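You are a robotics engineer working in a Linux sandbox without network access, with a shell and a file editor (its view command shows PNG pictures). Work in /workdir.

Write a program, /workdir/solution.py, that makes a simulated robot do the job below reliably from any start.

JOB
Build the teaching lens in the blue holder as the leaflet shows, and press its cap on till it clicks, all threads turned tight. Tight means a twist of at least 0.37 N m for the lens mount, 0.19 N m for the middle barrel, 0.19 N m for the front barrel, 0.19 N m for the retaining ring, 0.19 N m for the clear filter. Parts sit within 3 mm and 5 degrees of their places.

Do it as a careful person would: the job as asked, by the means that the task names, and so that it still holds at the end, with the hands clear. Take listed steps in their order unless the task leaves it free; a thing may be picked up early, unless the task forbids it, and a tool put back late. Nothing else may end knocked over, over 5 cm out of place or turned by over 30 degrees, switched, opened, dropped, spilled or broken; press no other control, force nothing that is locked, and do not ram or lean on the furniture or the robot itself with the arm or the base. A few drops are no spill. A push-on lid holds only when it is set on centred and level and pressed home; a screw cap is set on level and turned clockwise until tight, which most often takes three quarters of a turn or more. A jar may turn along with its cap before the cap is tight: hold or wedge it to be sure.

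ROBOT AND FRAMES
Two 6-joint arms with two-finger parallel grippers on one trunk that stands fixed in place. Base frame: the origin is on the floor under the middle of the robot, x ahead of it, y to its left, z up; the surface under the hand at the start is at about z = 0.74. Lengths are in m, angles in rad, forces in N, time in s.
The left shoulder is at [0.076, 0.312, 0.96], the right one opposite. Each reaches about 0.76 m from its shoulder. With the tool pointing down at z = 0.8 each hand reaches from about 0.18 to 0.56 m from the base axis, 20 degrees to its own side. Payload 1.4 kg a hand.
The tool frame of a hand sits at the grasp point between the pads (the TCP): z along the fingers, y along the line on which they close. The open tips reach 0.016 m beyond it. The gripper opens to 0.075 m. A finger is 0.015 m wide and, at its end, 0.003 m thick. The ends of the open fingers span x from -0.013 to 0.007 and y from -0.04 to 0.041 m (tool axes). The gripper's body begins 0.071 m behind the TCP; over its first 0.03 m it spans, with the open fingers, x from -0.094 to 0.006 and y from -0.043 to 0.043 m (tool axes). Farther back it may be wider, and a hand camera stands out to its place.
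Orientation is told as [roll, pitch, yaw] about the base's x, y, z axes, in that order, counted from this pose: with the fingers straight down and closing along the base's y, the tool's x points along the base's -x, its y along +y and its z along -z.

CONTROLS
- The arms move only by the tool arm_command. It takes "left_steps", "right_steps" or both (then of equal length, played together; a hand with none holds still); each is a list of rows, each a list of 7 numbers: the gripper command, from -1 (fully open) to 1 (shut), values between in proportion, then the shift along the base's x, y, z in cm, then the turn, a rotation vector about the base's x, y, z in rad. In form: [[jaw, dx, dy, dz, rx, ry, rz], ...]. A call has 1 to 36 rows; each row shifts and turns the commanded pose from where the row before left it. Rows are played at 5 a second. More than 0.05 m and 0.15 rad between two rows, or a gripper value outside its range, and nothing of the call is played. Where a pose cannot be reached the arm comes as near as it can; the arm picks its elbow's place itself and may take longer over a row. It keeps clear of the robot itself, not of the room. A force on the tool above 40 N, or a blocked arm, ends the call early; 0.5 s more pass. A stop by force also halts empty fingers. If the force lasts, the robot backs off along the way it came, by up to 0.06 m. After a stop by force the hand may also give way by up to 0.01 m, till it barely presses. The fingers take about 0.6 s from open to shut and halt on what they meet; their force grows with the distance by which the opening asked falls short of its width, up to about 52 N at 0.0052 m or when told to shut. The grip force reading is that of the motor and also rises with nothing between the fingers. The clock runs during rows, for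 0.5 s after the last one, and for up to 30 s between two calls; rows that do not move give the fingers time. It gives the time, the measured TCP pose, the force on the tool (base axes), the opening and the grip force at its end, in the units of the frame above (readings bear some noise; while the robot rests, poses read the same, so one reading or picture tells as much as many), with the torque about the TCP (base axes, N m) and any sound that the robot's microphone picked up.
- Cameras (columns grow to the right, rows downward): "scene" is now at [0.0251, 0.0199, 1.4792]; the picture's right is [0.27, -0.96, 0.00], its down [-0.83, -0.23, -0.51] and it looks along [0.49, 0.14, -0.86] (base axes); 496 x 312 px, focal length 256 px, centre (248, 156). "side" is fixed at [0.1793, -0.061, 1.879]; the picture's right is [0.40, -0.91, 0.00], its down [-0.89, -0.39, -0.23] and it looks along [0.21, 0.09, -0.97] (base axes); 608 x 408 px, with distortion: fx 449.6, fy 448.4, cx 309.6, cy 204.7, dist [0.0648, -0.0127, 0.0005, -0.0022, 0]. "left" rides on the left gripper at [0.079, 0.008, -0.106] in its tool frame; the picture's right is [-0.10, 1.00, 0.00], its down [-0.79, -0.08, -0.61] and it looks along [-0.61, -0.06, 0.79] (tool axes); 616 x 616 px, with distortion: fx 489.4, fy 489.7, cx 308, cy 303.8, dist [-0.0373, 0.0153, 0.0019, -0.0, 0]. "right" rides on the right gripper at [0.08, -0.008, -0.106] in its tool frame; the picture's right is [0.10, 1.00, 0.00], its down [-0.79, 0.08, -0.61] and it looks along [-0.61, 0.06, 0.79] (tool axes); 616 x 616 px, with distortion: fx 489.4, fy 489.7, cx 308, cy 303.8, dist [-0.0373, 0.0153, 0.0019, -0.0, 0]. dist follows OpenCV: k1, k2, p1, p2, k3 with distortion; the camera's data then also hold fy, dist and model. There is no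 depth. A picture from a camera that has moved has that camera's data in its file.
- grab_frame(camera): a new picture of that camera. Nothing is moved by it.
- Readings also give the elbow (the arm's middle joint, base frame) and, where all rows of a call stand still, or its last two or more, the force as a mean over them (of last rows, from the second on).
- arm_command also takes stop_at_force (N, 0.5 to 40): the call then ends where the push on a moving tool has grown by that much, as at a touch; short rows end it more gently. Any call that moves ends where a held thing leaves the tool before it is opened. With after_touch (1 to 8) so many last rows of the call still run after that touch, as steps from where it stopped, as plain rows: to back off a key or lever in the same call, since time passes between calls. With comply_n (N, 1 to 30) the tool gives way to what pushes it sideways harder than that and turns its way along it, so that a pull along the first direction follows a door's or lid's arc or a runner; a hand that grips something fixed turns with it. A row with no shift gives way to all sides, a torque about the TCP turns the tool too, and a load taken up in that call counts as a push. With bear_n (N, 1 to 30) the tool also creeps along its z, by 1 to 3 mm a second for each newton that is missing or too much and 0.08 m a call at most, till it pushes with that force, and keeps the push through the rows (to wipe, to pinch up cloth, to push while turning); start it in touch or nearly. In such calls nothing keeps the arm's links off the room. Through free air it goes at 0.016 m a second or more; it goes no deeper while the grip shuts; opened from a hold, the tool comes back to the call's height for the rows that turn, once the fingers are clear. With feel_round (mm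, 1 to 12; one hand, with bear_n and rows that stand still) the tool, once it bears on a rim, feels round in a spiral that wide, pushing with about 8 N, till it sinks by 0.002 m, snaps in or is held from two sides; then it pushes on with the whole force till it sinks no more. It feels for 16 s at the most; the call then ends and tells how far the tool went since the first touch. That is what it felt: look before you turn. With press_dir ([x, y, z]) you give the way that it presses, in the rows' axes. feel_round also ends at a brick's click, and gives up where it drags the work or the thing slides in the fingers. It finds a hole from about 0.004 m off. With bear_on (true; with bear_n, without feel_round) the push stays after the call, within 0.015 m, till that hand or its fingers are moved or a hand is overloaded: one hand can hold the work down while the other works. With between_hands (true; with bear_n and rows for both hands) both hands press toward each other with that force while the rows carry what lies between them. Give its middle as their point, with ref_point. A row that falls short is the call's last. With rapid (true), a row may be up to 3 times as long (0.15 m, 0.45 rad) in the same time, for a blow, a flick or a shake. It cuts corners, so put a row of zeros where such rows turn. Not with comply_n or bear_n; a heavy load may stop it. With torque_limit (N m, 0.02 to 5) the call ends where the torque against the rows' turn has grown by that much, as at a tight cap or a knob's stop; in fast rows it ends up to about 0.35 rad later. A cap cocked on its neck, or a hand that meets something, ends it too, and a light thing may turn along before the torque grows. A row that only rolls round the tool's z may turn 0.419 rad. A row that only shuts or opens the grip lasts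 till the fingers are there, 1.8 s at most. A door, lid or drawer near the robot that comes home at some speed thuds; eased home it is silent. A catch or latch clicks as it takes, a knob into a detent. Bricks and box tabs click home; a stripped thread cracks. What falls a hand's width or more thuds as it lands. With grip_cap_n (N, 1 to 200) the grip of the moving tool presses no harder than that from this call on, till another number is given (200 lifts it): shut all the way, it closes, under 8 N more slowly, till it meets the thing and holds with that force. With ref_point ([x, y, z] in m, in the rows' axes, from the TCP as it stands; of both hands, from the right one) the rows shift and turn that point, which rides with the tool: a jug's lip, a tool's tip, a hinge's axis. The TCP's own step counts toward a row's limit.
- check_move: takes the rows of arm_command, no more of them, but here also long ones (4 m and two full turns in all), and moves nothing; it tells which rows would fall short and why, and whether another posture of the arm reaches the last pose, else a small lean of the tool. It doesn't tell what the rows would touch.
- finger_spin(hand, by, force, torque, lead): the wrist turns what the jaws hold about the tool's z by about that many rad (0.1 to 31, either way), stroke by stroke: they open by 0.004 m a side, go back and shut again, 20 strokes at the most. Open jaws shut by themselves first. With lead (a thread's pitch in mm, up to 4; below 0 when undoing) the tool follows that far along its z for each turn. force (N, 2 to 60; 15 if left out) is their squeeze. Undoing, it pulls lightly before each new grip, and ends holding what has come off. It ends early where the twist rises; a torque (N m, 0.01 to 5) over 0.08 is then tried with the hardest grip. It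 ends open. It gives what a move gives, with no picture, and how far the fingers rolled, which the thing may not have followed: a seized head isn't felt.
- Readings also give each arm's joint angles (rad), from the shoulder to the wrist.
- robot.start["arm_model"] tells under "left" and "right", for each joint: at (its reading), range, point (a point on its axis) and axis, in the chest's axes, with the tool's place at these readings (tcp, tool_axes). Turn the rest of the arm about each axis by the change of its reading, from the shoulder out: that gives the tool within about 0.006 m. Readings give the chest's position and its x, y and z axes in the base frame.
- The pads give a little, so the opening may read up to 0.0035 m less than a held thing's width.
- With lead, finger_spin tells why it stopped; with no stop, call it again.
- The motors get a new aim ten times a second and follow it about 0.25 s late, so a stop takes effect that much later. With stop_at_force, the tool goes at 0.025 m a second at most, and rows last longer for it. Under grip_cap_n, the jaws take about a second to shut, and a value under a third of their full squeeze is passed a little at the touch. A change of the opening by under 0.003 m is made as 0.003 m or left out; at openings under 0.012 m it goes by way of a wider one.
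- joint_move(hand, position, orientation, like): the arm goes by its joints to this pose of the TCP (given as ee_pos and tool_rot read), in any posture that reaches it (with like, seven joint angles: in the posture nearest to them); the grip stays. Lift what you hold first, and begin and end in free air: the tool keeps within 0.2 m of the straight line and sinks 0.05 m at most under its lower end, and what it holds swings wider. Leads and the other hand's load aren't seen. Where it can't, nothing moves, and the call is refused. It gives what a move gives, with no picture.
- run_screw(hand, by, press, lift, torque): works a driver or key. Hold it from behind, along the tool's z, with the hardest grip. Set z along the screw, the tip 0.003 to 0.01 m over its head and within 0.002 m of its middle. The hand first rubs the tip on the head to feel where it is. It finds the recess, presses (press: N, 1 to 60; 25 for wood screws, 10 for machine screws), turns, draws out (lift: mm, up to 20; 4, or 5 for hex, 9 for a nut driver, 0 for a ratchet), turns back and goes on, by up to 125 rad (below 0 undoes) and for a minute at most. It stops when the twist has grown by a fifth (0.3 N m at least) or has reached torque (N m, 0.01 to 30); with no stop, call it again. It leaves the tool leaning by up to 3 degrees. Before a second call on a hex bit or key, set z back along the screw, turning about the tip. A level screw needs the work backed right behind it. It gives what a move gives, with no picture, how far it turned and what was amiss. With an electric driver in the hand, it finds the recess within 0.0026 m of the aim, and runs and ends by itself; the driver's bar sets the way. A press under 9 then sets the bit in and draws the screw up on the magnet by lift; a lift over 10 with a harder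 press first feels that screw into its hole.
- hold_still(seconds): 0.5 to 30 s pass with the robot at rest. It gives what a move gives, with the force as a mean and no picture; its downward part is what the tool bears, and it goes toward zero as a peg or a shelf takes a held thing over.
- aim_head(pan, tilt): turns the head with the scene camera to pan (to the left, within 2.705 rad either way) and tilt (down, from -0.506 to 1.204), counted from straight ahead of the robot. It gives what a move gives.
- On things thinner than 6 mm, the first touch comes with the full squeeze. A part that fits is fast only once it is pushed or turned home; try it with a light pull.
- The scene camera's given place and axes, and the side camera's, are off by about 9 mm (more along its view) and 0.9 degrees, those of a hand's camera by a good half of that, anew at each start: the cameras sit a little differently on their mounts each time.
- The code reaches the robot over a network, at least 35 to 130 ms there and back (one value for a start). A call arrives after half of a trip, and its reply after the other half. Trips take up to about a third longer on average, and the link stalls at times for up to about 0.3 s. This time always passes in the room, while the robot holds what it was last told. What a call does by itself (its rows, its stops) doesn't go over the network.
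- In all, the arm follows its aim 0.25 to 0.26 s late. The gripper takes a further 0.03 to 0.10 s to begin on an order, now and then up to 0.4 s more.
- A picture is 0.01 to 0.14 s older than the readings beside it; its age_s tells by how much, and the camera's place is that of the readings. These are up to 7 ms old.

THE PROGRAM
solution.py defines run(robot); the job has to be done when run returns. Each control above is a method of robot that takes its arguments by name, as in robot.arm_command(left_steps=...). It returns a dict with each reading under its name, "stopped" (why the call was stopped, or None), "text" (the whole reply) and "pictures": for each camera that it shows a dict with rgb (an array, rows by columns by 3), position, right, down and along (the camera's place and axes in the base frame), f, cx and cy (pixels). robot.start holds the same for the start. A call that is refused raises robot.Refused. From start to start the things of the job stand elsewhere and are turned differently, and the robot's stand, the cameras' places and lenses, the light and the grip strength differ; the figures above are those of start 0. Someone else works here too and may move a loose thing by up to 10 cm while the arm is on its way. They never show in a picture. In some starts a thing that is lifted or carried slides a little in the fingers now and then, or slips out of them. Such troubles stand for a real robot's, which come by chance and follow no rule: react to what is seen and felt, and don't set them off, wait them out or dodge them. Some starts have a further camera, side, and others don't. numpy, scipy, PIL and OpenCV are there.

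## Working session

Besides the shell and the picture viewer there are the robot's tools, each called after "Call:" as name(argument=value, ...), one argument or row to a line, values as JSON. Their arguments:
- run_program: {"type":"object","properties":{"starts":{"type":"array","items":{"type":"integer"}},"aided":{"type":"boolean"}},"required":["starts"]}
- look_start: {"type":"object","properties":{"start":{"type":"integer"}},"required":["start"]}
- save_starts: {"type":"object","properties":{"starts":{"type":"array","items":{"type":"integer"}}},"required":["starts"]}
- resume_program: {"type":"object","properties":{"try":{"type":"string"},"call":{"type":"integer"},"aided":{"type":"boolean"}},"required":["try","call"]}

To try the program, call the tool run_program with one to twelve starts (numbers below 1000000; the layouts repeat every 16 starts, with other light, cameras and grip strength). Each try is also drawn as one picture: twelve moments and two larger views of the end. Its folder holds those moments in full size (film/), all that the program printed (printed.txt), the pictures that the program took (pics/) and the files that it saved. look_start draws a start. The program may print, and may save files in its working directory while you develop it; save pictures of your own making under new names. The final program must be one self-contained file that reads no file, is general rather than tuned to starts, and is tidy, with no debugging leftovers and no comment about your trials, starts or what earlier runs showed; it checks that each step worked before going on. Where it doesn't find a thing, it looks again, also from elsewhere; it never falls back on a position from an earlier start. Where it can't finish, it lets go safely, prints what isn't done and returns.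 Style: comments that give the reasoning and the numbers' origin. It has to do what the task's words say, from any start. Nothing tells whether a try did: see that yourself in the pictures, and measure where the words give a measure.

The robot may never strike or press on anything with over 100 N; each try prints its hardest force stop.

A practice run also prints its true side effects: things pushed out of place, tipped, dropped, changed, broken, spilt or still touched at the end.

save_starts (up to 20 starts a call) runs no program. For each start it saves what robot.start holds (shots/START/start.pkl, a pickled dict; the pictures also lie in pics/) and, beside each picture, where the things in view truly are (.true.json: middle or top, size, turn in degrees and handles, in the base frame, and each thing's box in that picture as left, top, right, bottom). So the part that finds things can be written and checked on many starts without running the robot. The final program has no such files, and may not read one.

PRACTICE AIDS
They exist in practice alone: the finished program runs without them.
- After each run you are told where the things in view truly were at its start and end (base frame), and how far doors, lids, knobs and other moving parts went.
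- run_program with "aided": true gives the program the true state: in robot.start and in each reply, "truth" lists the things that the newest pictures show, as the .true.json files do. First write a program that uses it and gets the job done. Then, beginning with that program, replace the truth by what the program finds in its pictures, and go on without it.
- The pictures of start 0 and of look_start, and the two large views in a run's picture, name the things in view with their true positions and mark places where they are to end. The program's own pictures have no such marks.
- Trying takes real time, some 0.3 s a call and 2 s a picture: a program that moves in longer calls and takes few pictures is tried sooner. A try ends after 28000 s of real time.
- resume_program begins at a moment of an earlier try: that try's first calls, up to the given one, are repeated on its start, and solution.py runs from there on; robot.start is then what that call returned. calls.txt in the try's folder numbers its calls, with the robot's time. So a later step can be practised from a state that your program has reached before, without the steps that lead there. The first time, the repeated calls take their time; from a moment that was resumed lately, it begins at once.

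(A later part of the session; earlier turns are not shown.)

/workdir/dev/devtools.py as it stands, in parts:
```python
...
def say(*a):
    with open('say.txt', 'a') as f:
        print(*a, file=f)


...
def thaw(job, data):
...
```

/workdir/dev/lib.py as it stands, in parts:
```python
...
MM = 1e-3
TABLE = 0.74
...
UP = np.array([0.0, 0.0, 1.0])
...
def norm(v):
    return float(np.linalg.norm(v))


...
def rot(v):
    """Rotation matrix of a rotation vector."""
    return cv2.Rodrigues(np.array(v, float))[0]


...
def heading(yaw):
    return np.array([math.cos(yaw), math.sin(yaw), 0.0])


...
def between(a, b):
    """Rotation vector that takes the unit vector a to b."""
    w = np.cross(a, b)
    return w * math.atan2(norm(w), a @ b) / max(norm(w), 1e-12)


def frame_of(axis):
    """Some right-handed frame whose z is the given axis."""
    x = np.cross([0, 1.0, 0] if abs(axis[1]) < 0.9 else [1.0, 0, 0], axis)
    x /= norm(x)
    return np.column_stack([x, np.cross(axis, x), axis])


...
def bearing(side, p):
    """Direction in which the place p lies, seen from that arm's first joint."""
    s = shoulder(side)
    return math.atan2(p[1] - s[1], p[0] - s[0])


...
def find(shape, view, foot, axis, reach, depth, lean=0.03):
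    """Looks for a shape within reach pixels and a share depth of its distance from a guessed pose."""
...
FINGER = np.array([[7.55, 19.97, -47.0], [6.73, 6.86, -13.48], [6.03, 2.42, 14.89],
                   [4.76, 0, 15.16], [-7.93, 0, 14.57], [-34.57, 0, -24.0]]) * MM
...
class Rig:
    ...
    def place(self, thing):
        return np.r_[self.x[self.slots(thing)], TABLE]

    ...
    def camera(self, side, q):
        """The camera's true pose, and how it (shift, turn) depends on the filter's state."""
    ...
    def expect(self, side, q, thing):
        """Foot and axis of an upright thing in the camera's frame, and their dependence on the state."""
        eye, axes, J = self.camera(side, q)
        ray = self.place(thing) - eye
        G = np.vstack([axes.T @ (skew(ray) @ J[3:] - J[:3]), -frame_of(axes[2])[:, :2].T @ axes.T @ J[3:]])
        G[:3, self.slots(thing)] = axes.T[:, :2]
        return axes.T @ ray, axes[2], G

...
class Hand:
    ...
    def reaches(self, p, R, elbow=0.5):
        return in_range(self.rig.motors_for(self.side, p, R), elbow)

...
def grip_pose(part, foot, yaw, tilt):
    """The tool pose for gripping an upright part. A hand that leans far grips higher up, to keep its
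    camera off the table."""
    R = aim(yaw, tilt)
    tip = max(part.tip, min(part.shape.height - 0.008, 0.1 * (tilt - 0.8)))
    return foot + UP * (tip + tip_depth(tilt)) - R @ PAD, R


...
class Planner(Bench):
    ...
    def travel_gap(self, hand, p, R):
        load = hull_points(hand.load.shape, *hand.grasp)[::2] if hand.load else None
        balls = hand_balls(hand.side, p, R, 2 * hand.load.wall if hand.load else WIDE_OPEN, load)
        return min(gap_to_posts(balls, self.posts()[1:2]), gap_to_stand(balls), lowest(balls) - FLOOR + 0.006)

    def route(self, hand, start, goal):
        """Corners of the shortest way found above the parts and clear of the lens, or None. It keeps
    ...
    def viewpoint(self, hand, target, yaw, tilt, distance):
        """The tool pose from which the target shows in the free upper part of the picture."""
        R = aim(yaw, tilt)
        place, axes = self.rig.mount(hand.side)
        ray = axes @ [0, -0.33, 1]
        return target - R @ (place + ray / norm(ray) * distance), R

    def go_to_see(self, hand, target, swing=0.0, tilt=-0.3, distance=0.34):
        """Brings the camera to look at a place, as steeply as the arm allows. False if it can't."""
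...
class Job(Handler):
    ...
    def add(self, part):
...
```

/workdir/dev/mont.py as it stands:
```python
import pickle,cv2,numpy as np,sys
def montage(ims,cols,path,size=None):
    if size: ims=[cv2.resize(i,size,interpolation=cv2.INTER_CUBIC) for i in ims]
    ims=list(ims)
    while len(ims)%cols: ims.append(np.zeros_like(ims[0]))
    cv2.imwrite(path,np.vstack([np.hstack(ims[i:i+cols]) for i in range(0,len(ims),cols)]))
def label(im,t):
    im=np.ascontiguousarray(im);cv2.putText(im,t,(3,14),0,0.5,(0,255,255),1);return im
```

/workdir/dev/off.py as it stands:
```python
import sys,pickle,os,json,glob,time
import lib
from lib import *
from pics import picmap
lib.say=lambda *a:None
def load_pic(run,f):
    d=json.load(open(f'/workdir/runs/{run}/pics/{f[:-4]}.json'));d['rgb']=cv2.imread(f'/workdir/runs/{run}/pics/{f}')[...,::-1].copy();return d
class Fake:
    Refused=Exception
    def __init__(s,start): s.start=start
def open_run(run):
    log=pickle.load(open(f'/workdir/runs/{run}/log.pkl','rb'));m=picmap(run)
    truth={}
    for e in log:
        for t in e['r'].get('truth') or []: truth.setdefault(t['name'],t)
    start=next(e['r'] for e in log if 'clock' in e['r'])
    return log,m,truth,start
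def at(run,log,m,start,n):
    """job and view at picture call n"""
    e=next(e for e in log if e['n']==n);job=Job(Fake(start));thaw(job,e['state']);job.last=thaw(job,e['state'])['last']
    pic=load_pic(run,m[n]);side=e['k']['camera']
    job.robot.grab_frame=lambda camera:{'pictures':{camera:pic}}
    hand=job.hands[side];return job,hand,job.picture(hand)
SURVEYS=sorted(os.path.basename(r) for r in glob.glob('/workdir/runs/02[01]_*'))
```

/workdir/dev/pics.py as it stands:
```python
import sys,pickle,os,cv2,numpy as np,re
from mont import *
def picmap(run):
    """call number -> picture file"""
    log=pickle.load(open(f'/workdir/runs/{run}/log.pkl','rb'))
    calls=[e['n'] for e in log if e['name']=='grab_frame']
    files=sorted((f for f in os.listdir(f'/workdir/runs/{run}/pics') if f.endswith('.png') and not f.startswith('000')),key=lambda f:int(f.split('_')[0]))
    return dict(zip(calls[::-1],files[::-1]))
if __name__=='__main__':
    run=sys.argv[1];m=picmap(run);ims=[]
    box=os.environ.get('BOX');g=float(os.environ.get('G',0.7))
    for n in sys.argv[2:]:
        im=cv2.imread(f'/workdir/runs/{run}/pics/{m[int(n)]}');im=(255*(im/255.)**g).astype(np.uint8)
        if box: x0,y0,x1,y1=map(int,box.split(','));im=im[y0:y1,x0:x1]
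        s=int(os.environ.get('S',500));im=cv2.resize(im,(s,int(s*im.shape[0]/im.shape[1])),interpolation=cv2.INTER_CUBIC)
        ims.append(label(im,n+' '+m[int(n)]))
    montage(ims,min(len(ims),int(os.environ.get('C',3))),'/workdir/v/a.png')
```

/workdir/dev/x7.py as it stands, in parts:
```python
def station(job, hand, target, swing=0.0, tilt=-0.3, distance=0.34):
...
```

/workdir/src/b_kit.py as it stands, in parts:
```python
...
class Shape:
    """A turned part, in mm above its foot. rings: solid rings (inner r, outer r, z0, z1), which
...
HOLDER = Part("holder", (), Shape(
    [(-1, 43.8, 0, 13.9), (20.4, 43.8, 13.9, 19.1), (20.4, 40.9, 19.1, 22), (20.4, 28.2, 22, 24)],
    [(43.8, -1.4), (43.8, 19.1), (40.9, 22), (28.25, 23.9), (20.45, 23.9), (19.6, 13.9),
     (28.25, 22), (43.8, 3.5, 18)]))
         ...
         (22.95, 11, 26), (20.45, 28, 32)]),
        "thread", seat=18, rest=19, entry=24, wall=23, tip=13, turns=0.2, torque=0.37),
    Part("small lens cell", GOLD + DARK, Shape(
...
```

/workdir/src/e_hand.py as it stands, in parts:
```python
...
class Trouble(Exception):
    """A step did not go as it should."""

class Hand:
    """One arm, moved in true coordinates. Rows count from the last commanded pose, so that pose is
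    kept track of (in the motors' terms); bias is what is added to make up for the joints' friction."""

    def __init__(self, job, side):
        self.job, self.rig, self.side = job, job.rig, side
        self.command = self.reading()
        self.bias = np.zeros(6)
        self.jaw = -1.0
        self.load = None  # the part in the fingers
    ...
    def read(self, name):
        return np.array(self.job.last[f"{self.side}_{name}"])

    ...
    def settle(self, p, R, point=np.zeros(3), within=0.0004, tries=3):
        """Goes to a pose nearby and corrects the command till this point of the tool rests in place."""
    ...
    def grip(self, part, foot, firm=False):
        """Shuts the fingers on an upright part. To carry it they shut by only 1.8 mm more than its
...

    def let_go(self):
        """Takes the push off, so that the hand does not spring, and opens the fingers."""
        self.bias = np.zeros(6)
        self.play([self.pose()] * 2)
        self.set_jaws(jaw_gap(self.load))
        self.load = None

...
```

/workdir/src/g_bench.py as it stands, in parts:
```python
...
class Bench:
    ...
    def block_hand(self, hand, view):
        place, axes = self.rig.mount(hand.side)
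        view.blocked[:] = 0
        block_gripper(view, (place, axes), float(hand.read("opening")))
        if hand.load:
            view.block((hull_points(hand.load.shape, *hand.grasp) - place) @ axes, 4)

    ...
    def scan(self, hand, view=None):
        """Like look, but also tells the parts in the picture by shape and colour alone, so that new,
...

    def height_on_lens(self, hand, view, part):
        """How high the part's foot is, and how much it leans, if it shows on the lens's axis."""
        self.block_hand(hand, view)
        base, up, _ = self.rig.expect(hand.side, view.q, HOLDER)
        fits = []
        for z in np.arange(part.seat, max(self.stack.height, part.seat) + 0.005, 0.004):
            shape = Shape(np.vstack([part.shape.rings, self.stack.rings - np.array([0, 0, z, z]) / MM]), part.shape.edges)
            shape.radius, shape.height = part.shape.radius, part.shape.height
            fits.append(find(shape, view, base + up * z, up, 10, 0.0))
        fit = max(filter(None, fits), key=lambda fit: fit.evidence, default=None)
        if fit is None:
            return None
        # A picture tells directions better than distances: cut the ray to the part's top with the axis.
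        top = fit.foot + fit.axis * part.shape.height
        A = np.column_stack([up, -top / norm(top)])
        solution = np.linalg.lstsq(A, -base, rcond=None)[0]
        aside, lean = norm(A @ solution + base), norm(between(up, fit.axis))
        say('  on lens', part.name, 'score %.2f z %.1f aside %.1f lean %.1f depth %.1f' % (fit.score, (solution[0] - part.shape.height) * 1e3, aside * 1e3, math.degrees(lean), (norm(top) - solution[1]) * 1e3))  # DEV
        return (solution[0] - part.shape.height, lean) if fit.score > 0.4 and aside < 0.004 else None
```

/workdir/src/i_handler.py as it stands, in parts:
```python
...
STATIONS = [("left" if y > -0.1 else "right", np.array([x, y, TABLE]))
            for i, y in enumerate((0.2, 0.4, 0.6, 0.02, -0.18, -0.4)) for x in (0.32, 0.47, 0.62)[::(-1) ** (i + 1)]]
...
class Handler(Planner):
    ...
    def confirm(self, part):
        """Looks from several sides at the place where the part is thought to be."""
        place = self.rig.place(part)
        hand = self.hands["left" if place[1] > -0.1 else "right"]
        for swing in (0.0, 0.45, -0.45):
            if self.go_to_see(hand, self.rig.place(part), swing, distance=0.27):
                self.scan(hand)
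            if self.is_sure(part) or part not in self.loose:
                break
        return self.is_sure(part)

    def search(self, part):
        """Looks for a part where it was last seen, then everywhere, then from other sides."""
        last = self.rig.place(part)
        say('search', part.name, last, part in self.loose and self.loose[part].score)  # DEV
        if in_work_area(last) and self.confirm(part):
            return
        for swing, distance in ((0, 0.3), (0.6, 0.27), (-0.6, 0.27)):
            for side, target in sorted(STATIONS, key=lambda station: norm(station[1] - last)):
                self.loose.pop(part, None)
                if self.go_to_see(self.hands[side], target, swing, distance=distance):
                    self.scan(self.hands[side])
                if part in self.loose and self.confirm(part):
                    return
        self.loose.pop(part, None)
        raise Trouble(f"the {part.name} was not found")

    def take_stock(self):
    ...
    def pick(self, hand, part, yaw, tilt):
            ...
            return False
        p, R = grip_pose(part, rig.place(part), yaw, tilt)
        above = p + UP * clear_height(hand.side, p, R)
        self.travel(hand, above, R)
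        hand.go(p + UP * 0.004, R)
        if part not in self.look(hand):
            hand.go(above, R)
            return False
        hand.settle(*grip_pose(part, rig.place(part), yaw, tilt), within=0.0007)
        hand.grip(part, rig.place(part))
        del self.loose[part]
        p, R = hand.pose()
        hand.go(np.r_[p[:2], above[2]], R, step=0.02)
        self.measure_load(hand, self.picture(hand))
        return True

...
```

```bash
cd /workdir; ./show.py 031_start2 0 110 -v | cut -c1-260 | tail -45; cat > dev/t50.py <<'E'
from off import *
run='031_start2';log,m,truth,start=open_run(run)
n=[e['n'] for e in log if e['name']=='grab_frame'][20]
e=next(e for e in log if e['n']==n);job=Job(Fake(start));job.last=thaw(job,e['state'])['last']
for t in ([0.295,0.23],[0.286,-0.182],[0.29,-0.281],[0.32,0.2],[0.26,0.3],[0.3,0.4]):
  t=np.r_[t,TABLE];hand=job.hands['left' if t[1]>-0.1 else 'right']
  for d in (0.34,0.27):
   for sw in (0,0.45,-0.45):
    o=[]
    for tilt in np.arange(-0.7,0.75,0.1):
        pose=job.viewpoint(hand,t,bearing(hand.side,t)+sw,tilt,d)
        o.append('.' if not hand.reaches(*pose) else 'g' if job.travel_gap(hand,*pose)<0.03 else 'r' if not job.route(hand,hand.pose(),pose) else 'O')
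    print(t[:2],d,sw,''.join(o))
E
cd dev; python3 t50.py
```

```text
#49 |NEW middle barrel 0.72 [ 0.36 -0.091 0.742] was 0.55
#50 l 6 p [0.424 0.0614 0.9484] yaw -0.60 F [-2.34,1.85,-0.74] Tz -0.02 op 0.0749 0.0 
#52
#53 l 6 p [0.5164 0.0816 0.9212] yaw -0.46 F [1.88,-0.62,0.61] Tz -0.01 op 0.0749 0.1 
#55
#56 l 20 p [0.2397 0.5179 0.9567] yaw 0.60 F [-1.67,-1.3,-0.93] Tz 0.01 op 0.0749 0.0 
#57 r 26 p [0.4236 0.1315 0.8935] yaw 0.87 F [-1.93,-2.18,-0.67] Tz 0.01 op 0.0749 0.1 
#59r |seen holder (0.59 1.00,[-12.8,-10.6,4.4])
#60 r 14 p [ 0.5244 -0.2051 0.9405] yaw 0.21 F [-2.24,-0.71,-0.8] Tz 0.01 op 0.0749 0.0 
#62r
#63 r 6 p [ 0.4163 -0.2013 0.9524] yaw 0.28 F [0.66,0.03,-0.31] Tz 0.02 op 0.0749 0.0 
#65r
#66 r 6 p [ 0.3111 -0.1909 0.9605] yaw 0.43 F [1.36,0.21,0.27] Tz 0.0 op 0.0749 0.1 
#68r |NEW retaining ring 0.71 [ 0.383 -0.231 0.741] 
#69 r 9 p [ 0.3054 -0.4003 0.9617] yaw -0.37 F [-1.56,0.05,-0.56] Tz -0.03 op 0.0749 0.2 
#71r
#72 r 6 p [ 0.4105 -0.3924 0.955 ] yaw -0.24 F [-2.39,0.24,-0.65] Tz 0.0 op 0.0749 0.1 
#74r
#75 r 6 p [ 0.5196 -0.3884 0.9397] yaw -0.18 F [-2.79,0.21,-0.99] Tz 0.03 op 0.0749 0.1 
#77r == 77 surveyed
search clear filter [0. 0. 0.74] False
#78 r 13 p [ 0.2393 -0.5204 0.9596] yaw -0.60 F [1.28,-1.35,0.65] Tz -0.02 op 0.0749 0.1 
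#79 l 20 p [0.32 0.029 0.9184] yaw -0.82 F [-0.6,0.68,-0.5] Tz 0.02 op 0.0749 0.1 
#81
#82 l 20 p [0.2396 0.5194 0.9599] yaw 0.60 F [-1.64,-1.42,-0.44] Tz 0.0 op 0.0749 0.0 
#83 r 14 p [ 0.337 -0.1779 0.9222] yaw 0.43 F [-2.12,-1.09,0.17] Tz -0.02 op 0.0749 0.0 
#85r
#86 r 14 p [ 0.2383 -0.5215 0.9602] yaw -0.60 F [-0.57,0.71,-0.22] Tz -0.01 op 0.0749 0.1 
#87 l 14 p [0.3475 0.1952 0.9155] yaw -0.36 F [-1.42,0.09,-0.49] Tz 0.02 op 0.0749 0.0 
#89 |NEW clear filter 0.71 [0.295 0.23 0.744] 
#90 l 4 p [0.323 0.2257 0.8853] yaw -0.29 F [1.07,-0.16,-0.02] Tz -0.01 op 0.0749 0.0 
#92
#93 l 6 p [0.3219 0.2392 0.8848] yaw 0.15 F [0.62,-0.02,0.23] Tz 0.02 op 0.0749 0.1 
#95
#96 l 10 p [0.3193 0.2147 0.8839] yaw -0.73 F [1.57,-1.03,-0.18] Tz -0.01 op 0.0749 0.0 
#98
#99 l 10 p [0.4358 0.0487 0.9123] yaw -0.60 F [-2.61,2.0,-0.72] Tz 0.01 op 0.0749 0.1 
#101
#102 l 22 p [0.2401 0.5201 0.9629] yaw 0.60 F [-1.23,-1.06,-0.98] Tz -0.02 op 0.0749 0.1 
#103 r 17 p [ 0.4505 -0.1889 0.9241] yaw 0.28 F [-2.99,-1.07,-0.52] Tz -0.05 op 0.0749 0.0 
#105r
#106 r 17 p [ 0.2392 -0.5193 0.96 ] yaw -0.60 F [-1.39,1.28,-0.83] Tz 0.0 op 0.0749 0.0 
#107 l 15 p [0.4444 0.2106 0.918 ] yaw -0.23 F [-2.47,0.56,-0.8] Tz 0.04 op 0.0749 0.1 
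#109 |seen holder (0.62 0.97,[0.1,-0.1,0.3])
#110 l 10 p [0.3457 0.4153 0.9165] yaw 0.37 F [-2.0,-0.31,-0.39] Tz 0.0 op 0.0749 0.0 
[0.295 0.23 ] 0.34 0 ....OOOOOOOOOgg
[0.295 0.23 ] 0.34 0.45 ....OOOOOOOOOgg
[0.295 0.23 ] 0.34 -0.45 ....OOOOOOOOOgg
[0.295 0.23 ] 0.27 0 ..OOOOOOOOOOggg
[0.295 0.23 ] 0.27 0.45 ..OOOOOOOOOOggg
[0.295 0.23 ] 0.27 -0.45 ..OOOOOOOOOOggg
[ 0.286 -0.182] 0.34 0 .....OOOOOOOOgg
[ 0.286 -0.182] 0.34 0.45 .....OOOOOOOOgg
[ 0.286 -0.182] 0.34 -0.45 .....OOOOOOOOgg
[ 0.286 -0.182] 0.27 0 ....OOOOOOOgggg
[ 0.286 -0.182] 0.27 0.45 ...OOOOOOOOOggg
[ 0.286 -0.182] 0.27 -0.45 ...OOOOOOOOOggg
[ 0.29  -0.281] 0.34 0 .....OOOOOOOOg.
[ 0.29  -0.281] 0.34 0.45 .....OOOOOOOOgg
[ 0.29  -0.281] 0.34 -0.45 .....OOOOOOOOgg
[ 0.29  -0.281] 0.27 0 ...OOOOOOOOOggg
[ 0.29  -0.281] 0.27 0.45 ...OOOOOOOOOggg
[ 0.29  -0.281] 0.27 -0.45 ...OOOOOOOOOggg
[0.32 0.2 ] 0.34 0 .....OOOOOOOOgg
[0.32 0.2 ] 0.34 0.45 .....OOOOOOOOgg
[0.32 0.2 ] 0.34 -0.45 .....OOOOOOOOgg
[0.32 0.2 ] 0.27 0 ...OOOOOOOOOOgg
[0.32 0.2 ] 0.27 0.45 ...OOOOOOOOOOgg
[0.32 0.2 ] 0.27 -0.45 ...OOOOOOOOOOgg
[0.26 0.3 ] 0.34 0 ....OOOOOOOOO..
[0.26 0.3 ] 0.34 0.45 ...OOOOOOOOOOg.
[0.26 0.3 ] 0.34 -0.45 ...OOOOOOOOOOg.
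[0.26 0.3 ] 0.27 0 .OOOOOOOOOgggg.
[0.26 0.3 ] 0.27 0.45 .OOOOOOOOgggggg
[0.26 0.3 ] 0.27 -0.45 .OOOOOOOOgggggg
[0.3 0.4] 0.34 0 .....OOOOOOOOg.
[0.3 0.4] 0.34 0.45 ....OOOOOOOOOgg
[0.3 0.4] 0.34 -0.45 ....OOOOOOOOOgg
[0.3 0.4] 0.27 0 ...OOOOOOOOOggg
[0.3 0.4] 0.27 0.45 ..OOOOOOOOOOggg
[0.3 0.4] 0.27 -0.45 ..OOOOOOOOOOggg
```

```bash
cd /workdir; ./show.py 031_start2 0 48 -v | cut -c1-200 | tail -32; cd dev; S=400 C=3 python3 pics.py 031_start2 22 25 28 89 92 95
```

```text
#1 l 13 p [0.2403 0.5188 0.9632] yaw 0.60 F [-1.5,-1.4,0.0] Tz 0.02 op 0.0749 0.0 
#2 r 17 p [ 0.2404 -0.5185 0.9593] yaw -0.60 F [1.3,-1.4,-0.2] Tz 0.06 op 0.0749 0.0 
#4 picture scene
#5 l 14 p [0.4617 0.2522 0.9408] yaw -0.12 F [-1.99,-0.21,-0.66] Tz -0.01 op 0.0749 0.1 
#7 |seen holder (0.62 1.00,[-1.8,10.1,11.9])
#8 l 7 p [0.4773 0.2312 0.896 ] yaw 0.47 F [-0.93,0.2,0.06] Tz 0.0 op 0.0749 0.1 
#10 |seen holder (0.59 1.00,[-0.7,-0.9,-0.6])
#11 l 12 p [0.5016 0.2592 0.8989] yaw -0.72 F [-3.13,0.24,-0.57] Tz 0.02 op 0.0749 0.1 
#13 |seen holder (0.64 1.00,[0.6,0.2,0.3])
#14 l 11 p [0.4601 0.2813 0.8614] yaw -0.63 F [1.63,-0.12,0.44] Tz -0.02 op 0.0749 0.0 
#16 |seen holder (0.62 1.00,[1.6,1.3,-0.8])
#17 l 7 p [0.4813 0.2456 0.8376] yaw -0.03 F [-2.4,0.68,-0.32] Tz -0.02 op 0.0749 0.0 
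#19 |seen holder (0.58 1.00,[-0.5,-0.3,-1.1])
#20 l 7 p [0.5231 0.226 0.9308] yaw -0.17 F [-1.92,0.37,-0.56] Tz -0.01 op 0.0749 0.1 
#22 |NEW focus ring 0.78 [0.581 0.124 0.74 ]  |NEW small  0.79 [ 0.672 -0.006 0.738]  |NEW flat  0.44 [0.706 0.182 0.743] 
#23 l 6 p [0.4341 0.2153 0.9516] yaw -0.24 F [2.72,-0.23,0.77] Tz -0.03 op 0.0749 0.1 
#25 |seen holder (0.60 1.00,[-1.5,0.5,0.3]) |NEW lens mount 0.74 [0.431 0.117 0.741]  |NEW flat  0.64 [0.531 0.01 0.739] was 0.44
#26 l 6 p [0.3282 0.2046 0.9581] yaw -0.36 F [0.91,-0.61,0.09] Tz 0.0 op 0.0749 0.1 
#28 |NEW middle barrel 0.55 [0.293 0.23 0.74 ]  |NEW front cap 0.60 [0.405 0.279 0.745] 
#29 l 9 p [0.3211 0.4074 0.9591] yaw 0.36 F [-1.85,-0.5,-0.83] Tz -0.01 op 0.0749 0.1 
#31 |seen holder (0.65 0.70,[-2.0,-1.2,3.5]) |NEW front barrel 0.68 [0.485 0.392 0.741]  |NEW iris unit 0.86 [0.441 0.52 0.739] 
#32 l 6 p [0.4319 0.3976 0.9534] yaw 0.24 F [-2.16,-0.11,-1.11] Tz 0.03 op 0.0749 0.1 
#34 |seen holder (0.62 0.92,[0.2,-0.5,0.1])
#35 l 6 p [0.5211 0.3921 0.932 ] yaw 0.18 F [-0.57,-0.24,-0.14] Tz 0.0 op 0.0749 0.0 
#37
#38 l 8 p [0.5128 0.5521 0.9221] yaw 0.49 F [-0.22,0.46,-0.07] Tz -0.03 op 0.0749 0.1 
#40 |NEW aperture ring 0.84 [0.62 0.607 0.74 ] 
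#41 l 6 p [0.417 0.568 0.9472] yaw 0.63 F [-2.01,-1.68,-0.91] Tz 0.01 op 0.0749 0.1 
#43 |NEW large  0.81 [0.469 0.686 0.741] 
#44 l 8 p [0.2873 0.5719 0.9519] yaw 0.86 F [0.77,0.89,0.21] Tz 0.03 op 0.0749 0.0 
#46
#47 l 21 p [0.3139 0.0401 0.9555] yaw -0.82 F [-1.48,1.4,-0.89] Tz 0.02 op 0.0749 0.0 
```

View /workdir/v/a.png

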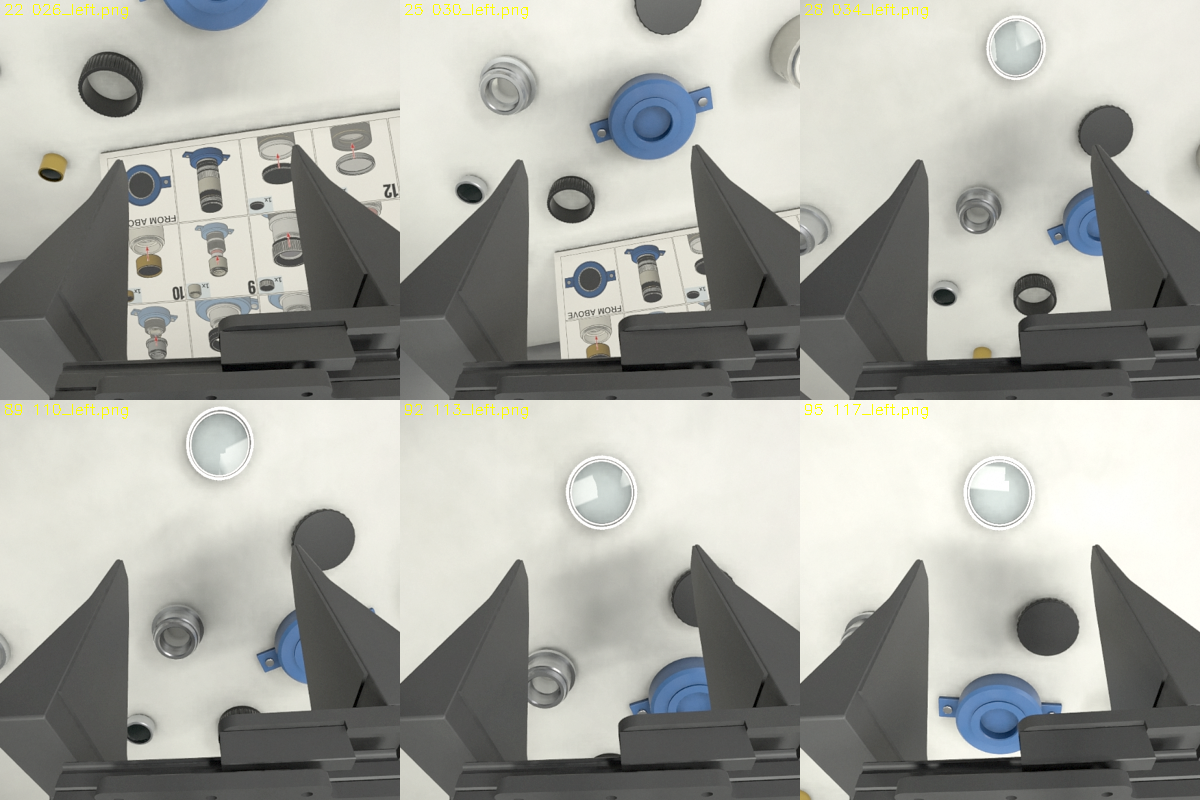

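```bash
cd /workdir; grep -n "CHECKPOINT\|TROUBLE" runs/031_start1/say.txt | sed -n 8,22p; W=110 ./show.py 031_start1 372 425 -v | cut -c1-330
```

```text
378:== CHECKPOINT 294 hover middle barrel
480:== CHECKPOINT 375 built middle barrel
508:== CHECKPOINT 398 hover iris unit
580:== CHECKPOINT 435 hover iris unit
646:== CHECKPOINT 468 hover iris unit
708:== CHECKPOINT 499 hover iris unit
767:TROUBLE the iris unit does not go in [('iris unit', array([0.5194, 0.2423, 0.8195]))]
825:== CHECKPOINT 571 hover iris unit
862:== CHECKPOINT 590 built iris unit
891:== CHECKPOINT 613 hover flat lens cell
914:== CHECKPOINT 625 built flat lens cell
944:== CHECKPOINT 647 hover focus ring
1007:== CHECKPOINT 679 built focus ring
1036:== CHECKPOINT 703 hover front barrel
1137:== CHECKPOINT 782 built front barrel
031_start1 
#372 l 1 p [0.5167 0.2422 0.8187] yaw 0.17 F [0.47,-0.34,-0.15] Tz -0.01 op 0.0612 0.0 
#373 l 5 p [0.5152 0.2429 0.86 ] yaw 0.17 F [1.3,-0.2,0.7] Tz 0.02 op 0.0612 0.1 
#375 |MISS holder (0.39 0.71,[0.2,0.2,-0.4]) |TRUTH middle barrel [0.52,0.24,0.806] foot [0.786,0.826] yaw 49.0 tilt 0 |on lens middle barrel 0.69 z 45.6 aside 0.1 lean 0.1 depth -1.0 == 375 built middle barrel
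fetch iris unit [0.5171 0.6419 0.74 ] [0. 0.64 0.42]
#376 l 20 p [0.5092 0.6293 0.816 ] yaw 0.65 F [-1.12,-1.05,-0.03] Tz -0.02 op 0.049 0.0 
#378
#379 l 4 p [0.5146 0.6404 0.8276] yaw 0.65 F [-2.54,-1.85,0.08] Tz -0.01 op 0.049 0.0 
#380 l 6 p [0.5163 0.6396 0.7762] yaw 0.65 F [3.8,3.4,0.7] Tz -0.01 op 0.049 0.1 
#383
#384 l 2 p [0.5143 0.6404 0.7701] yaw 0.65 F [-3.0,-2.2,0.1] Tz 0.05 op 0.049 0.0 
#385 l 2 p [0.5142 0.6401 0.7671] yaw 0.64 F [3.6,1.9,-0.6] Tz 0.02 op 0.049 0.0 
#386 l 2 p [0.5136 0.6395 0.7655] yaw 0.64 F [0.8,-0.4,0.5] Tz -0.01 op 0.049 0.1 
#387 l 1 p [0.5126 0.6389 0.7628] yaw 0.64 F [0.38,0.24,0.18] Tz 0.01 op 0.0352 12.6 
#388 l 5 p [0.5106 0.6361 0.8147] yaw 0.64 F [0.1,-0.3,-0.4] Tz 0.05 op 0.0352 12.4 
#390 |load iris unit (0.84,1,[-0.2,-0.9,-0.1],[0.3,0.0,-0.1])
#391 l 21 p [0.5114 0.2429 0.8593] yaw -0.13 F [0.86,-0.26,-0.56] Tz -0.02 op 0.0352 12.2 
#393 |load iris unit (0.86,1,[0.2,0.0,-0.2],[-0.0,0.1,0.0]) |seen holder (0.64 0.72,[-0.5,0.1,-0.4]) |held [-2.8 -0.1 96.2] |TRUTH iris unit [0.518,0.24,0.845] foot [0.836,0.854] yaw -158.0 tilt 0
#394 l 2 p [0.5128 0.2422 0.8567] yaw -0.13 F [-0.4,0.4,-0.4] Tz 0.0 op 0.0352 12.5 
#395 l 2 p [0.5132 0.243 0.8561] yaw -0.12 F [0.1,-0.6,-1.1] Tz 0.01 op 0.0352 12.1 
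#396 l 2 p [0.5131 0.243 0.8546] yaw -0.12 F [-0.3,-0.4,-0.9] Tz -0.01 op 0.0352 13.1 
#398 |load iris unit (0.85,1,[0.0,0.0,-0.0],[0.0,0.0,-0.0]) |seen holder (0.63 0.71,[0.3,-0.0,-0.3]) |held [-1.2 -0.3 91.8] |TRUTH iris unit [0.519,0.24,0.841] foot [0.832,0.85] yaw -158.0 tilt 0 == 398 hover iris unit |foot [-1.2 -0.3 91.8]
#399 l 2 p [0.5142 0.2425 0.8517] yaw -0.12 F [0.5,-0.4,0.5] Tz -0.02 op 0.0352 12.6  |foot [ 0.2 -0.3 89.1]
#400 l 2 p [0.5146 0.2434 0.8497] yaw -0.12 F [-0.4,-0.4,0.1] Tz -0.01 op 0.0352 12.4  |foot [ 0.8 -0.2 87. ]
#401 l 2 p [0.5141 0.2426 0.8473] yaw -0.12 F [-0.2,-0.9,-0.4] Tz 0.01 op 0.0352 12.2  |foot [-0.1 -0.4 84.6]
#402 l 2 p [0.5147 0.2434 0.8474] yaw -0.12 F [0.3,0.8,1.7] Tz 0.01 op 0.0352 12.6  |foot [ 0.2 0. 84.3]
#403 l 2 p [0.5133 0.244 0.8427] yaw -0.12 F [1.6,0.3,-0.6] Tz -0.03 op 0.0352 12.3  |foot [-0.9 0.6 79.8]
#404 l 2 p [0.5137 0.2438 0.8424] yaw -0.12 F [-1.6,0.2,2.5] Tz 0.02 op 0.0352 12.8  |foot [-0.8 1.2 79.5]
#405 l 2 p [0.514 0.2439 0.8429] yaw -0.12 F [1.0,-0.6,3.3] Tz 0.0 op 0.0352 12.1  |foot [-0.8 0.4 79.5]
#406 l 2 p [0.5138 0.2448 0.842 ] yaw -0.12 F [-1.1,0.8,3.4] Tz 0.05 op 0.0352 12.3  |foot [-0.9 1.1 79.1]
#407 l 2 p [0.5132 0.2448 0.8414] yaw -0.12 F [-1.0,-0.3,5.1] Tz 0.05 op 0.0352 12.7  |foot [-0.9 1.1 79. ]
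#408 l 10 p [0.5132 0.2438 0.8417] yaw -0.12 F [-2.6,-0.4,2.1] Tz -0.01 op 0.0352 12.8  |foot [-0.8 0.6 79.2]
#409 l 2 p [0.5137 0.2438 0.842 ] yaw -0.12 F [-1.7,-1.0,1.9] Tz 0.04 op 0.0352 12.5  |foot [-0.6 0.5 79.4]
#410 l 2 p [0.5137 0.2438 0.842 ] yaw -0.12 F [0.0,-0.4,1.7] Tz 0.01 op 0.0352 12.3  |foot [-0.8 0.6 79.3]
#411 l 2 p [0.5138 0.2447 0.842 ] yaw -0.12 F [-1.6,0.1,3.2] Tz 0.04 op 0.0352 12.8  |foot [-0.8 0.9 79.1]
#412 l 2 p [0.5136 0.2444 0.8415] yaw -0.12 F [-2.2,0.5,5.0] Tz 0.01 op 0.0352 12.6  |foot [-0.8 1.2 79.1]
#413 l 10 p [0.5141 0.2446 0.8419] yaw -0.12 F [-1.2,-0.7,2.7] Tz 0.02 op 0.0352 11.9  |foot [-0.3 1.4 79. ]
#414 l 2 p [0.5145 0.2438 0.8426] yaw -0.12 F [-1.8,0.1,3.0] Tz 0.02 op 0.0352 12.7  |foot [ 0.1 1. 79.3]
#415 l 2 p [0.5139 0.243 0.8416] yaw -0.12 F [0.3,0.3,3.9] Tz -0.03 op 0.0352 12.1  |foot [-0.5 -0. 79.2]
#416 l 2 p [0.514 0.2439 0.8416] yaw -0.12 F [-2.0,0.4,4.3] Tz 0.0 op 0.0352 12.3  |foot [-0.5 0.7 79.1]
#417 l 2 p [0.5139 0.2447 0.842 ] yaw -0.12 F [0.0,0.2,4.4] Tz -0.02 op 0.0352 12.3  |foot [-0.5 1. 79.1]
#418 l 10 p [0.5148 0.2447 0.8419] yaw -0.12 F [-3.2,-0.2,3.2] Tz -0.01 op 0.0352 11.7  |foot [-0.1 1.2 79. ]
#419 l 2 p [0.5146 0.2449 0.8426] yaw -0.12 F [-0.8,0.1,3.0] Tz -0.02 op 0.0352 12.6  |foot [ 0.1 1.2 79.4]
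#420 l 2 p [0.5139 0.2446 0.842 ] yaw -0.12 F [0.8,-0.3,2.2] Tz 0.0 op 0.0352 12.2  |foot [-0.1 0.9 79.5]
#421 l 2 p [0.5144 0.2445 0.8421] yaw -0.12 F [0.6,-0.9,4.7] Tz 0.02 op 0.0352 12.4  |foot [-0.2 1.2 79.2]
#422 l 2 p [0.5144 0.2435 0.8423] yaw -0.12 F [-0.7,-0.2,4.7] Tz 0.03 op 0.0352 12.3  |foot [-0.3 0.6 78.8]
#424 |load iris unit (0.75,1,[-0.2,-0.1,0.3],[0.1,-0.2,-0.0]) |seen holder (0.62 0.67,[0.3,-0.9,0.0]) |held [ 0.3 0.1 79.3] |TRUTH iris unit [0.52,0.24,0.829] foot [0.82,0.838] yaw -158.0 tilt 0
#425 l 3 p [0.512 0.2434 0.8506] yaw -0.12 F [0.8,-0.1,-0.9] Tz -0.01 op 0.0352 12.2 
```

```bash
cd /workdir/dev; cat > t51.py <<'E'
from off import *
import re
res={}
for r in sorted(glob.glob('/workdir/runs/%s_*'%sys.argv[1])):
    run=os.path.basename(r);log,m,truth,start=open_run(run);seen=set();turned={}
    for l in open(r+'/say.txt'):
        q=re.match(r'== CHECKPOINT (\d+) hover (.*)',l)
        if q and q[2] not in seen:
            seen.add(q[2]);cur=q[2];job=Job(Fake(start));job.last=thaw(job,pickle.load(open(f'{r}/state_{q[1]}.pkl','rb'))[0])['last'];h=job.hands['left']
            tip=((FINGER[2:5]*[1,0,1]-h.grasp[0])@h.grasp[1]).min()
            res.setdefault(q[2],[]).append('%.1f'%((tip-h.load.tip)*1e3))
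        q=re.match(r' +turned ([\d.]+)',l)
        if q: turned[cur]=q[1]
    print(run,turned)
for k,v in res.items(): print(k,*v)
E
python3 t51.py 031
```

```text
031_start1 {'lens mount': '1.07', 'middle barrel': '18.90', 'front barrel': '18.85', 'retaining ring': '18.85', 'clear filter': '12.58'}
031_start10 {}
031_start15 {'lens mount': '1.08', 'middle barrel': '18.86', 'front barrel': '18.83', 'retaining ring': '18.84', 'clear filter': '12.55'}
031_start2 {}
031_start3 {'lens mount': '1.08', 'middle barrel': '18.91', 'front barrel': '18.85', 'retaining ring': '18.88', 'clear filter': '12.58'}
031_start6 {'lens mount': '1.05', 'middle barrel': '18.84', 'front barrel': '18.94', 'retaining ring': '18.83', 'clear filter': '12.56'}
031_start8 {'lens mount': '1.09', 'middle barrel': '18.90', 'front barrel': '18.86', 'retaining ring': '18.59', 'clear filter': '12.32'}
031_start9 {'lens mount': '1.09', 'middle barrel': '18.85', 'front barrel': '18.85', 'retaining ring': '18.83', 'clear filter': '12.56'}
lens mount 1.2 -2.0 -1.8 2.0 0.1 -1.6
small lens cell -0.7 -0.1 -0.2 2.2 -0.7 -0.6
aperture ring -1.5 -1.2 -0.8 -0.2 -0.4 0.3
middle barrel -1.6 -1.9 -0.9 -0.4 -1.5 0.1
iris unit -4.3 -1.5 -0.9 -0.8 1.0 0.1
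flat lens cell -1.4 -1.9 -0.6 -2.2 0.4 -0.4
focus ring -0.5 -0.8 -1.6 -0.5 -1.1 -0.6
front barrel -0.0 0.6 1.8 -0.1 1.6 -1.2
large lens cell 1.2 -1.3 -1.1 -0.0 -2.1 -0.3
retaining ring 0.0 -1.4 0.9 4.9 -2.0 -0.8
clear filter -0.8 -1.1 -0.9 -1.7 0.4 -0.4
front cap -1.0 1.1 -1.5 0.5 0.5 -1.6
```

```bash
cd /workdir; cp -r src old/src_1500; grep -h "on lens" runs/031_start*/say.txt | awk '{n=$3" "$4; for(i=1;i<=NF;i++) if($i=="score") s[n]=s[n]" "$(i+1)} END{for(k in s) print k, s[k]}'
python3 - <<'E'
import re
def sub(f,a,b):
    s=open(f).read();assert s.count(a)==1,(f,a,s.count(a));open(f,'w').write(s.replace(a,b))
f='src/i_handler.py'
sub(f,'''        for swing in (0.0, 0.45, -0.45):
            if self.go_to_see(hand, self.rig.place(part), swing, distance=0.27):
''','''        for swing, tilt in ((0.5, 0.1), (-0.5, 0.1), (0, -0.3)):
            if self.go_to_see(hand, self.rig.place(part), swing, tilt, 0.27):
''')
sub(f,'''        for swing, distance in ((0, 0.3), (0.6, 0.27), (-0.6, 0.27)):
            for side, target in sorted(STATIONS, key=lambda station: norm(station[1] - last)):
                self.loose.pop(part, None)
                if self.go_to_see(self.hands[side], target, swing, distance=distance):
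                    self.scan(self.hands[side])
                if part in self.loose and self.confirm(part):
                    return
        self.loose.pop(part, None)
        raise Trouble(f"the {part.name} was not found")
''','''        stations = sorted(STATIONS, key=lambda station: norm(station[1] - last))
        stations.sort(key=lambda station, first=stations[0][0]: station[0] != first)
        for view in ((0, 0.0, 0.3), (0.7, -0.2, 0.27), (-0.7, 0.1, 0.27)):
            for side, target in stations:
                self.loose.pop(part, None)
                if self.go_to_see(self.hands[side], target, *view):
                    self.scan(self.hands[side])
                if part in self.loose and self.confirm(part):
                    return
        self.loose.pop(part, None)
        raise DeadEnd(f"the {part.name} was not found")
''')
sub(f,'''        hand.settle(*grip_pose(part, rig.place(part), yaw, tilt), within=0.0007)
        hand.grip(part, rig.place(part))
        del self.loose[part]
''','''        hand.take(part, rig.place(part), yaw, tilt)
        del self.loose[part]
''')
f='src/e_hand.py'
sub(f,'''class Hand:
''','''class DeadEnd(Exception):
    """Trying again would not help."""


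class Hand:
''')
sub(f,'''    def let_go(self):
''','''    def take(self, part, foot, yaw, tilt):
        """Grips a part that stands between the open fingers. An arm that its friction holds may creep
        on while they shut, and fingers that end too low would meet the lens, so the height is checked."""
        p, R = grip_pose(part, foot, yaw, tilt)
        for tries_left in (2, 1, 0):
            self.settle(p, R, within=0.0007)
            self.grip(part, foot)
            if abs(self.pose()[0][2] - p[2]) < 0.002 or not tries_left:
                return
            self.let_go()

    def tip_height(self):
        """How high above the held part's foot the fingers end."""
        return float(((FINGER[2:5] - self.grasp[0]) @ self.grasp[1]).min())

    def let_go(self):
''')
f='src/b_kit.py'
sub(f,'turns=0.2,','turns=0.17,')
f='src/g_bench.py'
s=open(f).read();i=s.index('    def height_on_lens');
s=s[:i]+'''    def place_on_lens(self, hand, view, part):
        """The part's foot and lean, if it shows on the lens: on its axis, else perched on its top."""
        self.block_hand(hand, view)
        base, up, _ = self.rig.expect(hand.side, view.q, HOLDER)
        top = max(self.stack.height, part.seat)
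        leaning = [rot(frame_of(up) @ heading(a) * 0.2) @ up for a in np.arange(6) * math.pi / 3]
        for guesses in ([(z, up, 10, 0.0) for z in np.arange(part.seat, top + 0.005, 0.004)],
                        [(top, axis, 45, 0.06, 0.1) for axis in [up] + leaning]):
            fits = []
            for z, *guess in guesses:
                shape = Shape(np.vstack([part.shape.rings, self.stack.rings - np.array([0, 0, z, z]) / MM]),
                              part.shape.edges)
                shape.radius, shape.height = part.shape.radius, part.shape.height
                fits.append(find(shape, view, base + up * z, *guess))
            fit = max(filter(None, fits), key=lambda fit: fit.evidence, default=None)
            if fit is not None and fit.score > 0.45:
                break
        else:
            return None
        # A picture tells directions better than distances, so the ray to the part's top is cut with
        # the axis, provided that it passes near.
        rim = fit.foot + fit.axis * part.shape.height
        A = np.column_stack([up, -rim / norm(rim)])
        cut = np.linalg.lstsq(A, -base, rcond=None)[0]
        offset = self.rig.camera(hand.side, view.q)[1] @ (fit.foot - base)
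        if norm(A @ cut + base) < 0.002 and abs(norm(rim) - cut[1]) < 0.005:
            offset = UP * (cut[0] - part.shape.height)
        say('  on lens', part.name, 'score %.2f z %.1f aside %.1f lean %.1f depth %.1f' % (fit.score, offset[2] * 1e3, norm(A @ cut + base) * 1e3, math.degrees(norm(between(up, fit.axis))), (norm(rim) - cut[1]) * 1e3), (offset * 1e3).round(1))  # DEV
        return self.rig.place(HOLDER) + offset, norm(between(up, fit.axis))


'''
open(f,'w').write(s)
E
```

```text
flat lens  0.88 0.84 0.83 0.89 0.89 0.84
front cap  0.83 0.77 0.75 0.79 0.82 0.75
retaining ring  0.80 0.69 0.65 0.79 0.75 0.68
front barrel  0.81 0.71 0.71 0.79 0.79 0.74
aperture ring  0.83 0.75 0.74 0.82 0.81 0.83
clear filter  0.69 0.68 0.68 0.73 0.69 0.69
focus ring  0.71 0.64 0.63 0.70 0.71 0.66
lens mount  0.84 0.76 0.72 0.81 0.83 0.74
middle barrel  0.69 0.63 0.62 0.71 0.70 0.64
iris unit  0.88 0.80 0.83 0.87 0.85 0.82
small lens  0.94 0.79 0.85 0.88 0.89 0.83
large lens  0.89 0.80 0.76 0.89 0.90 0.76
```

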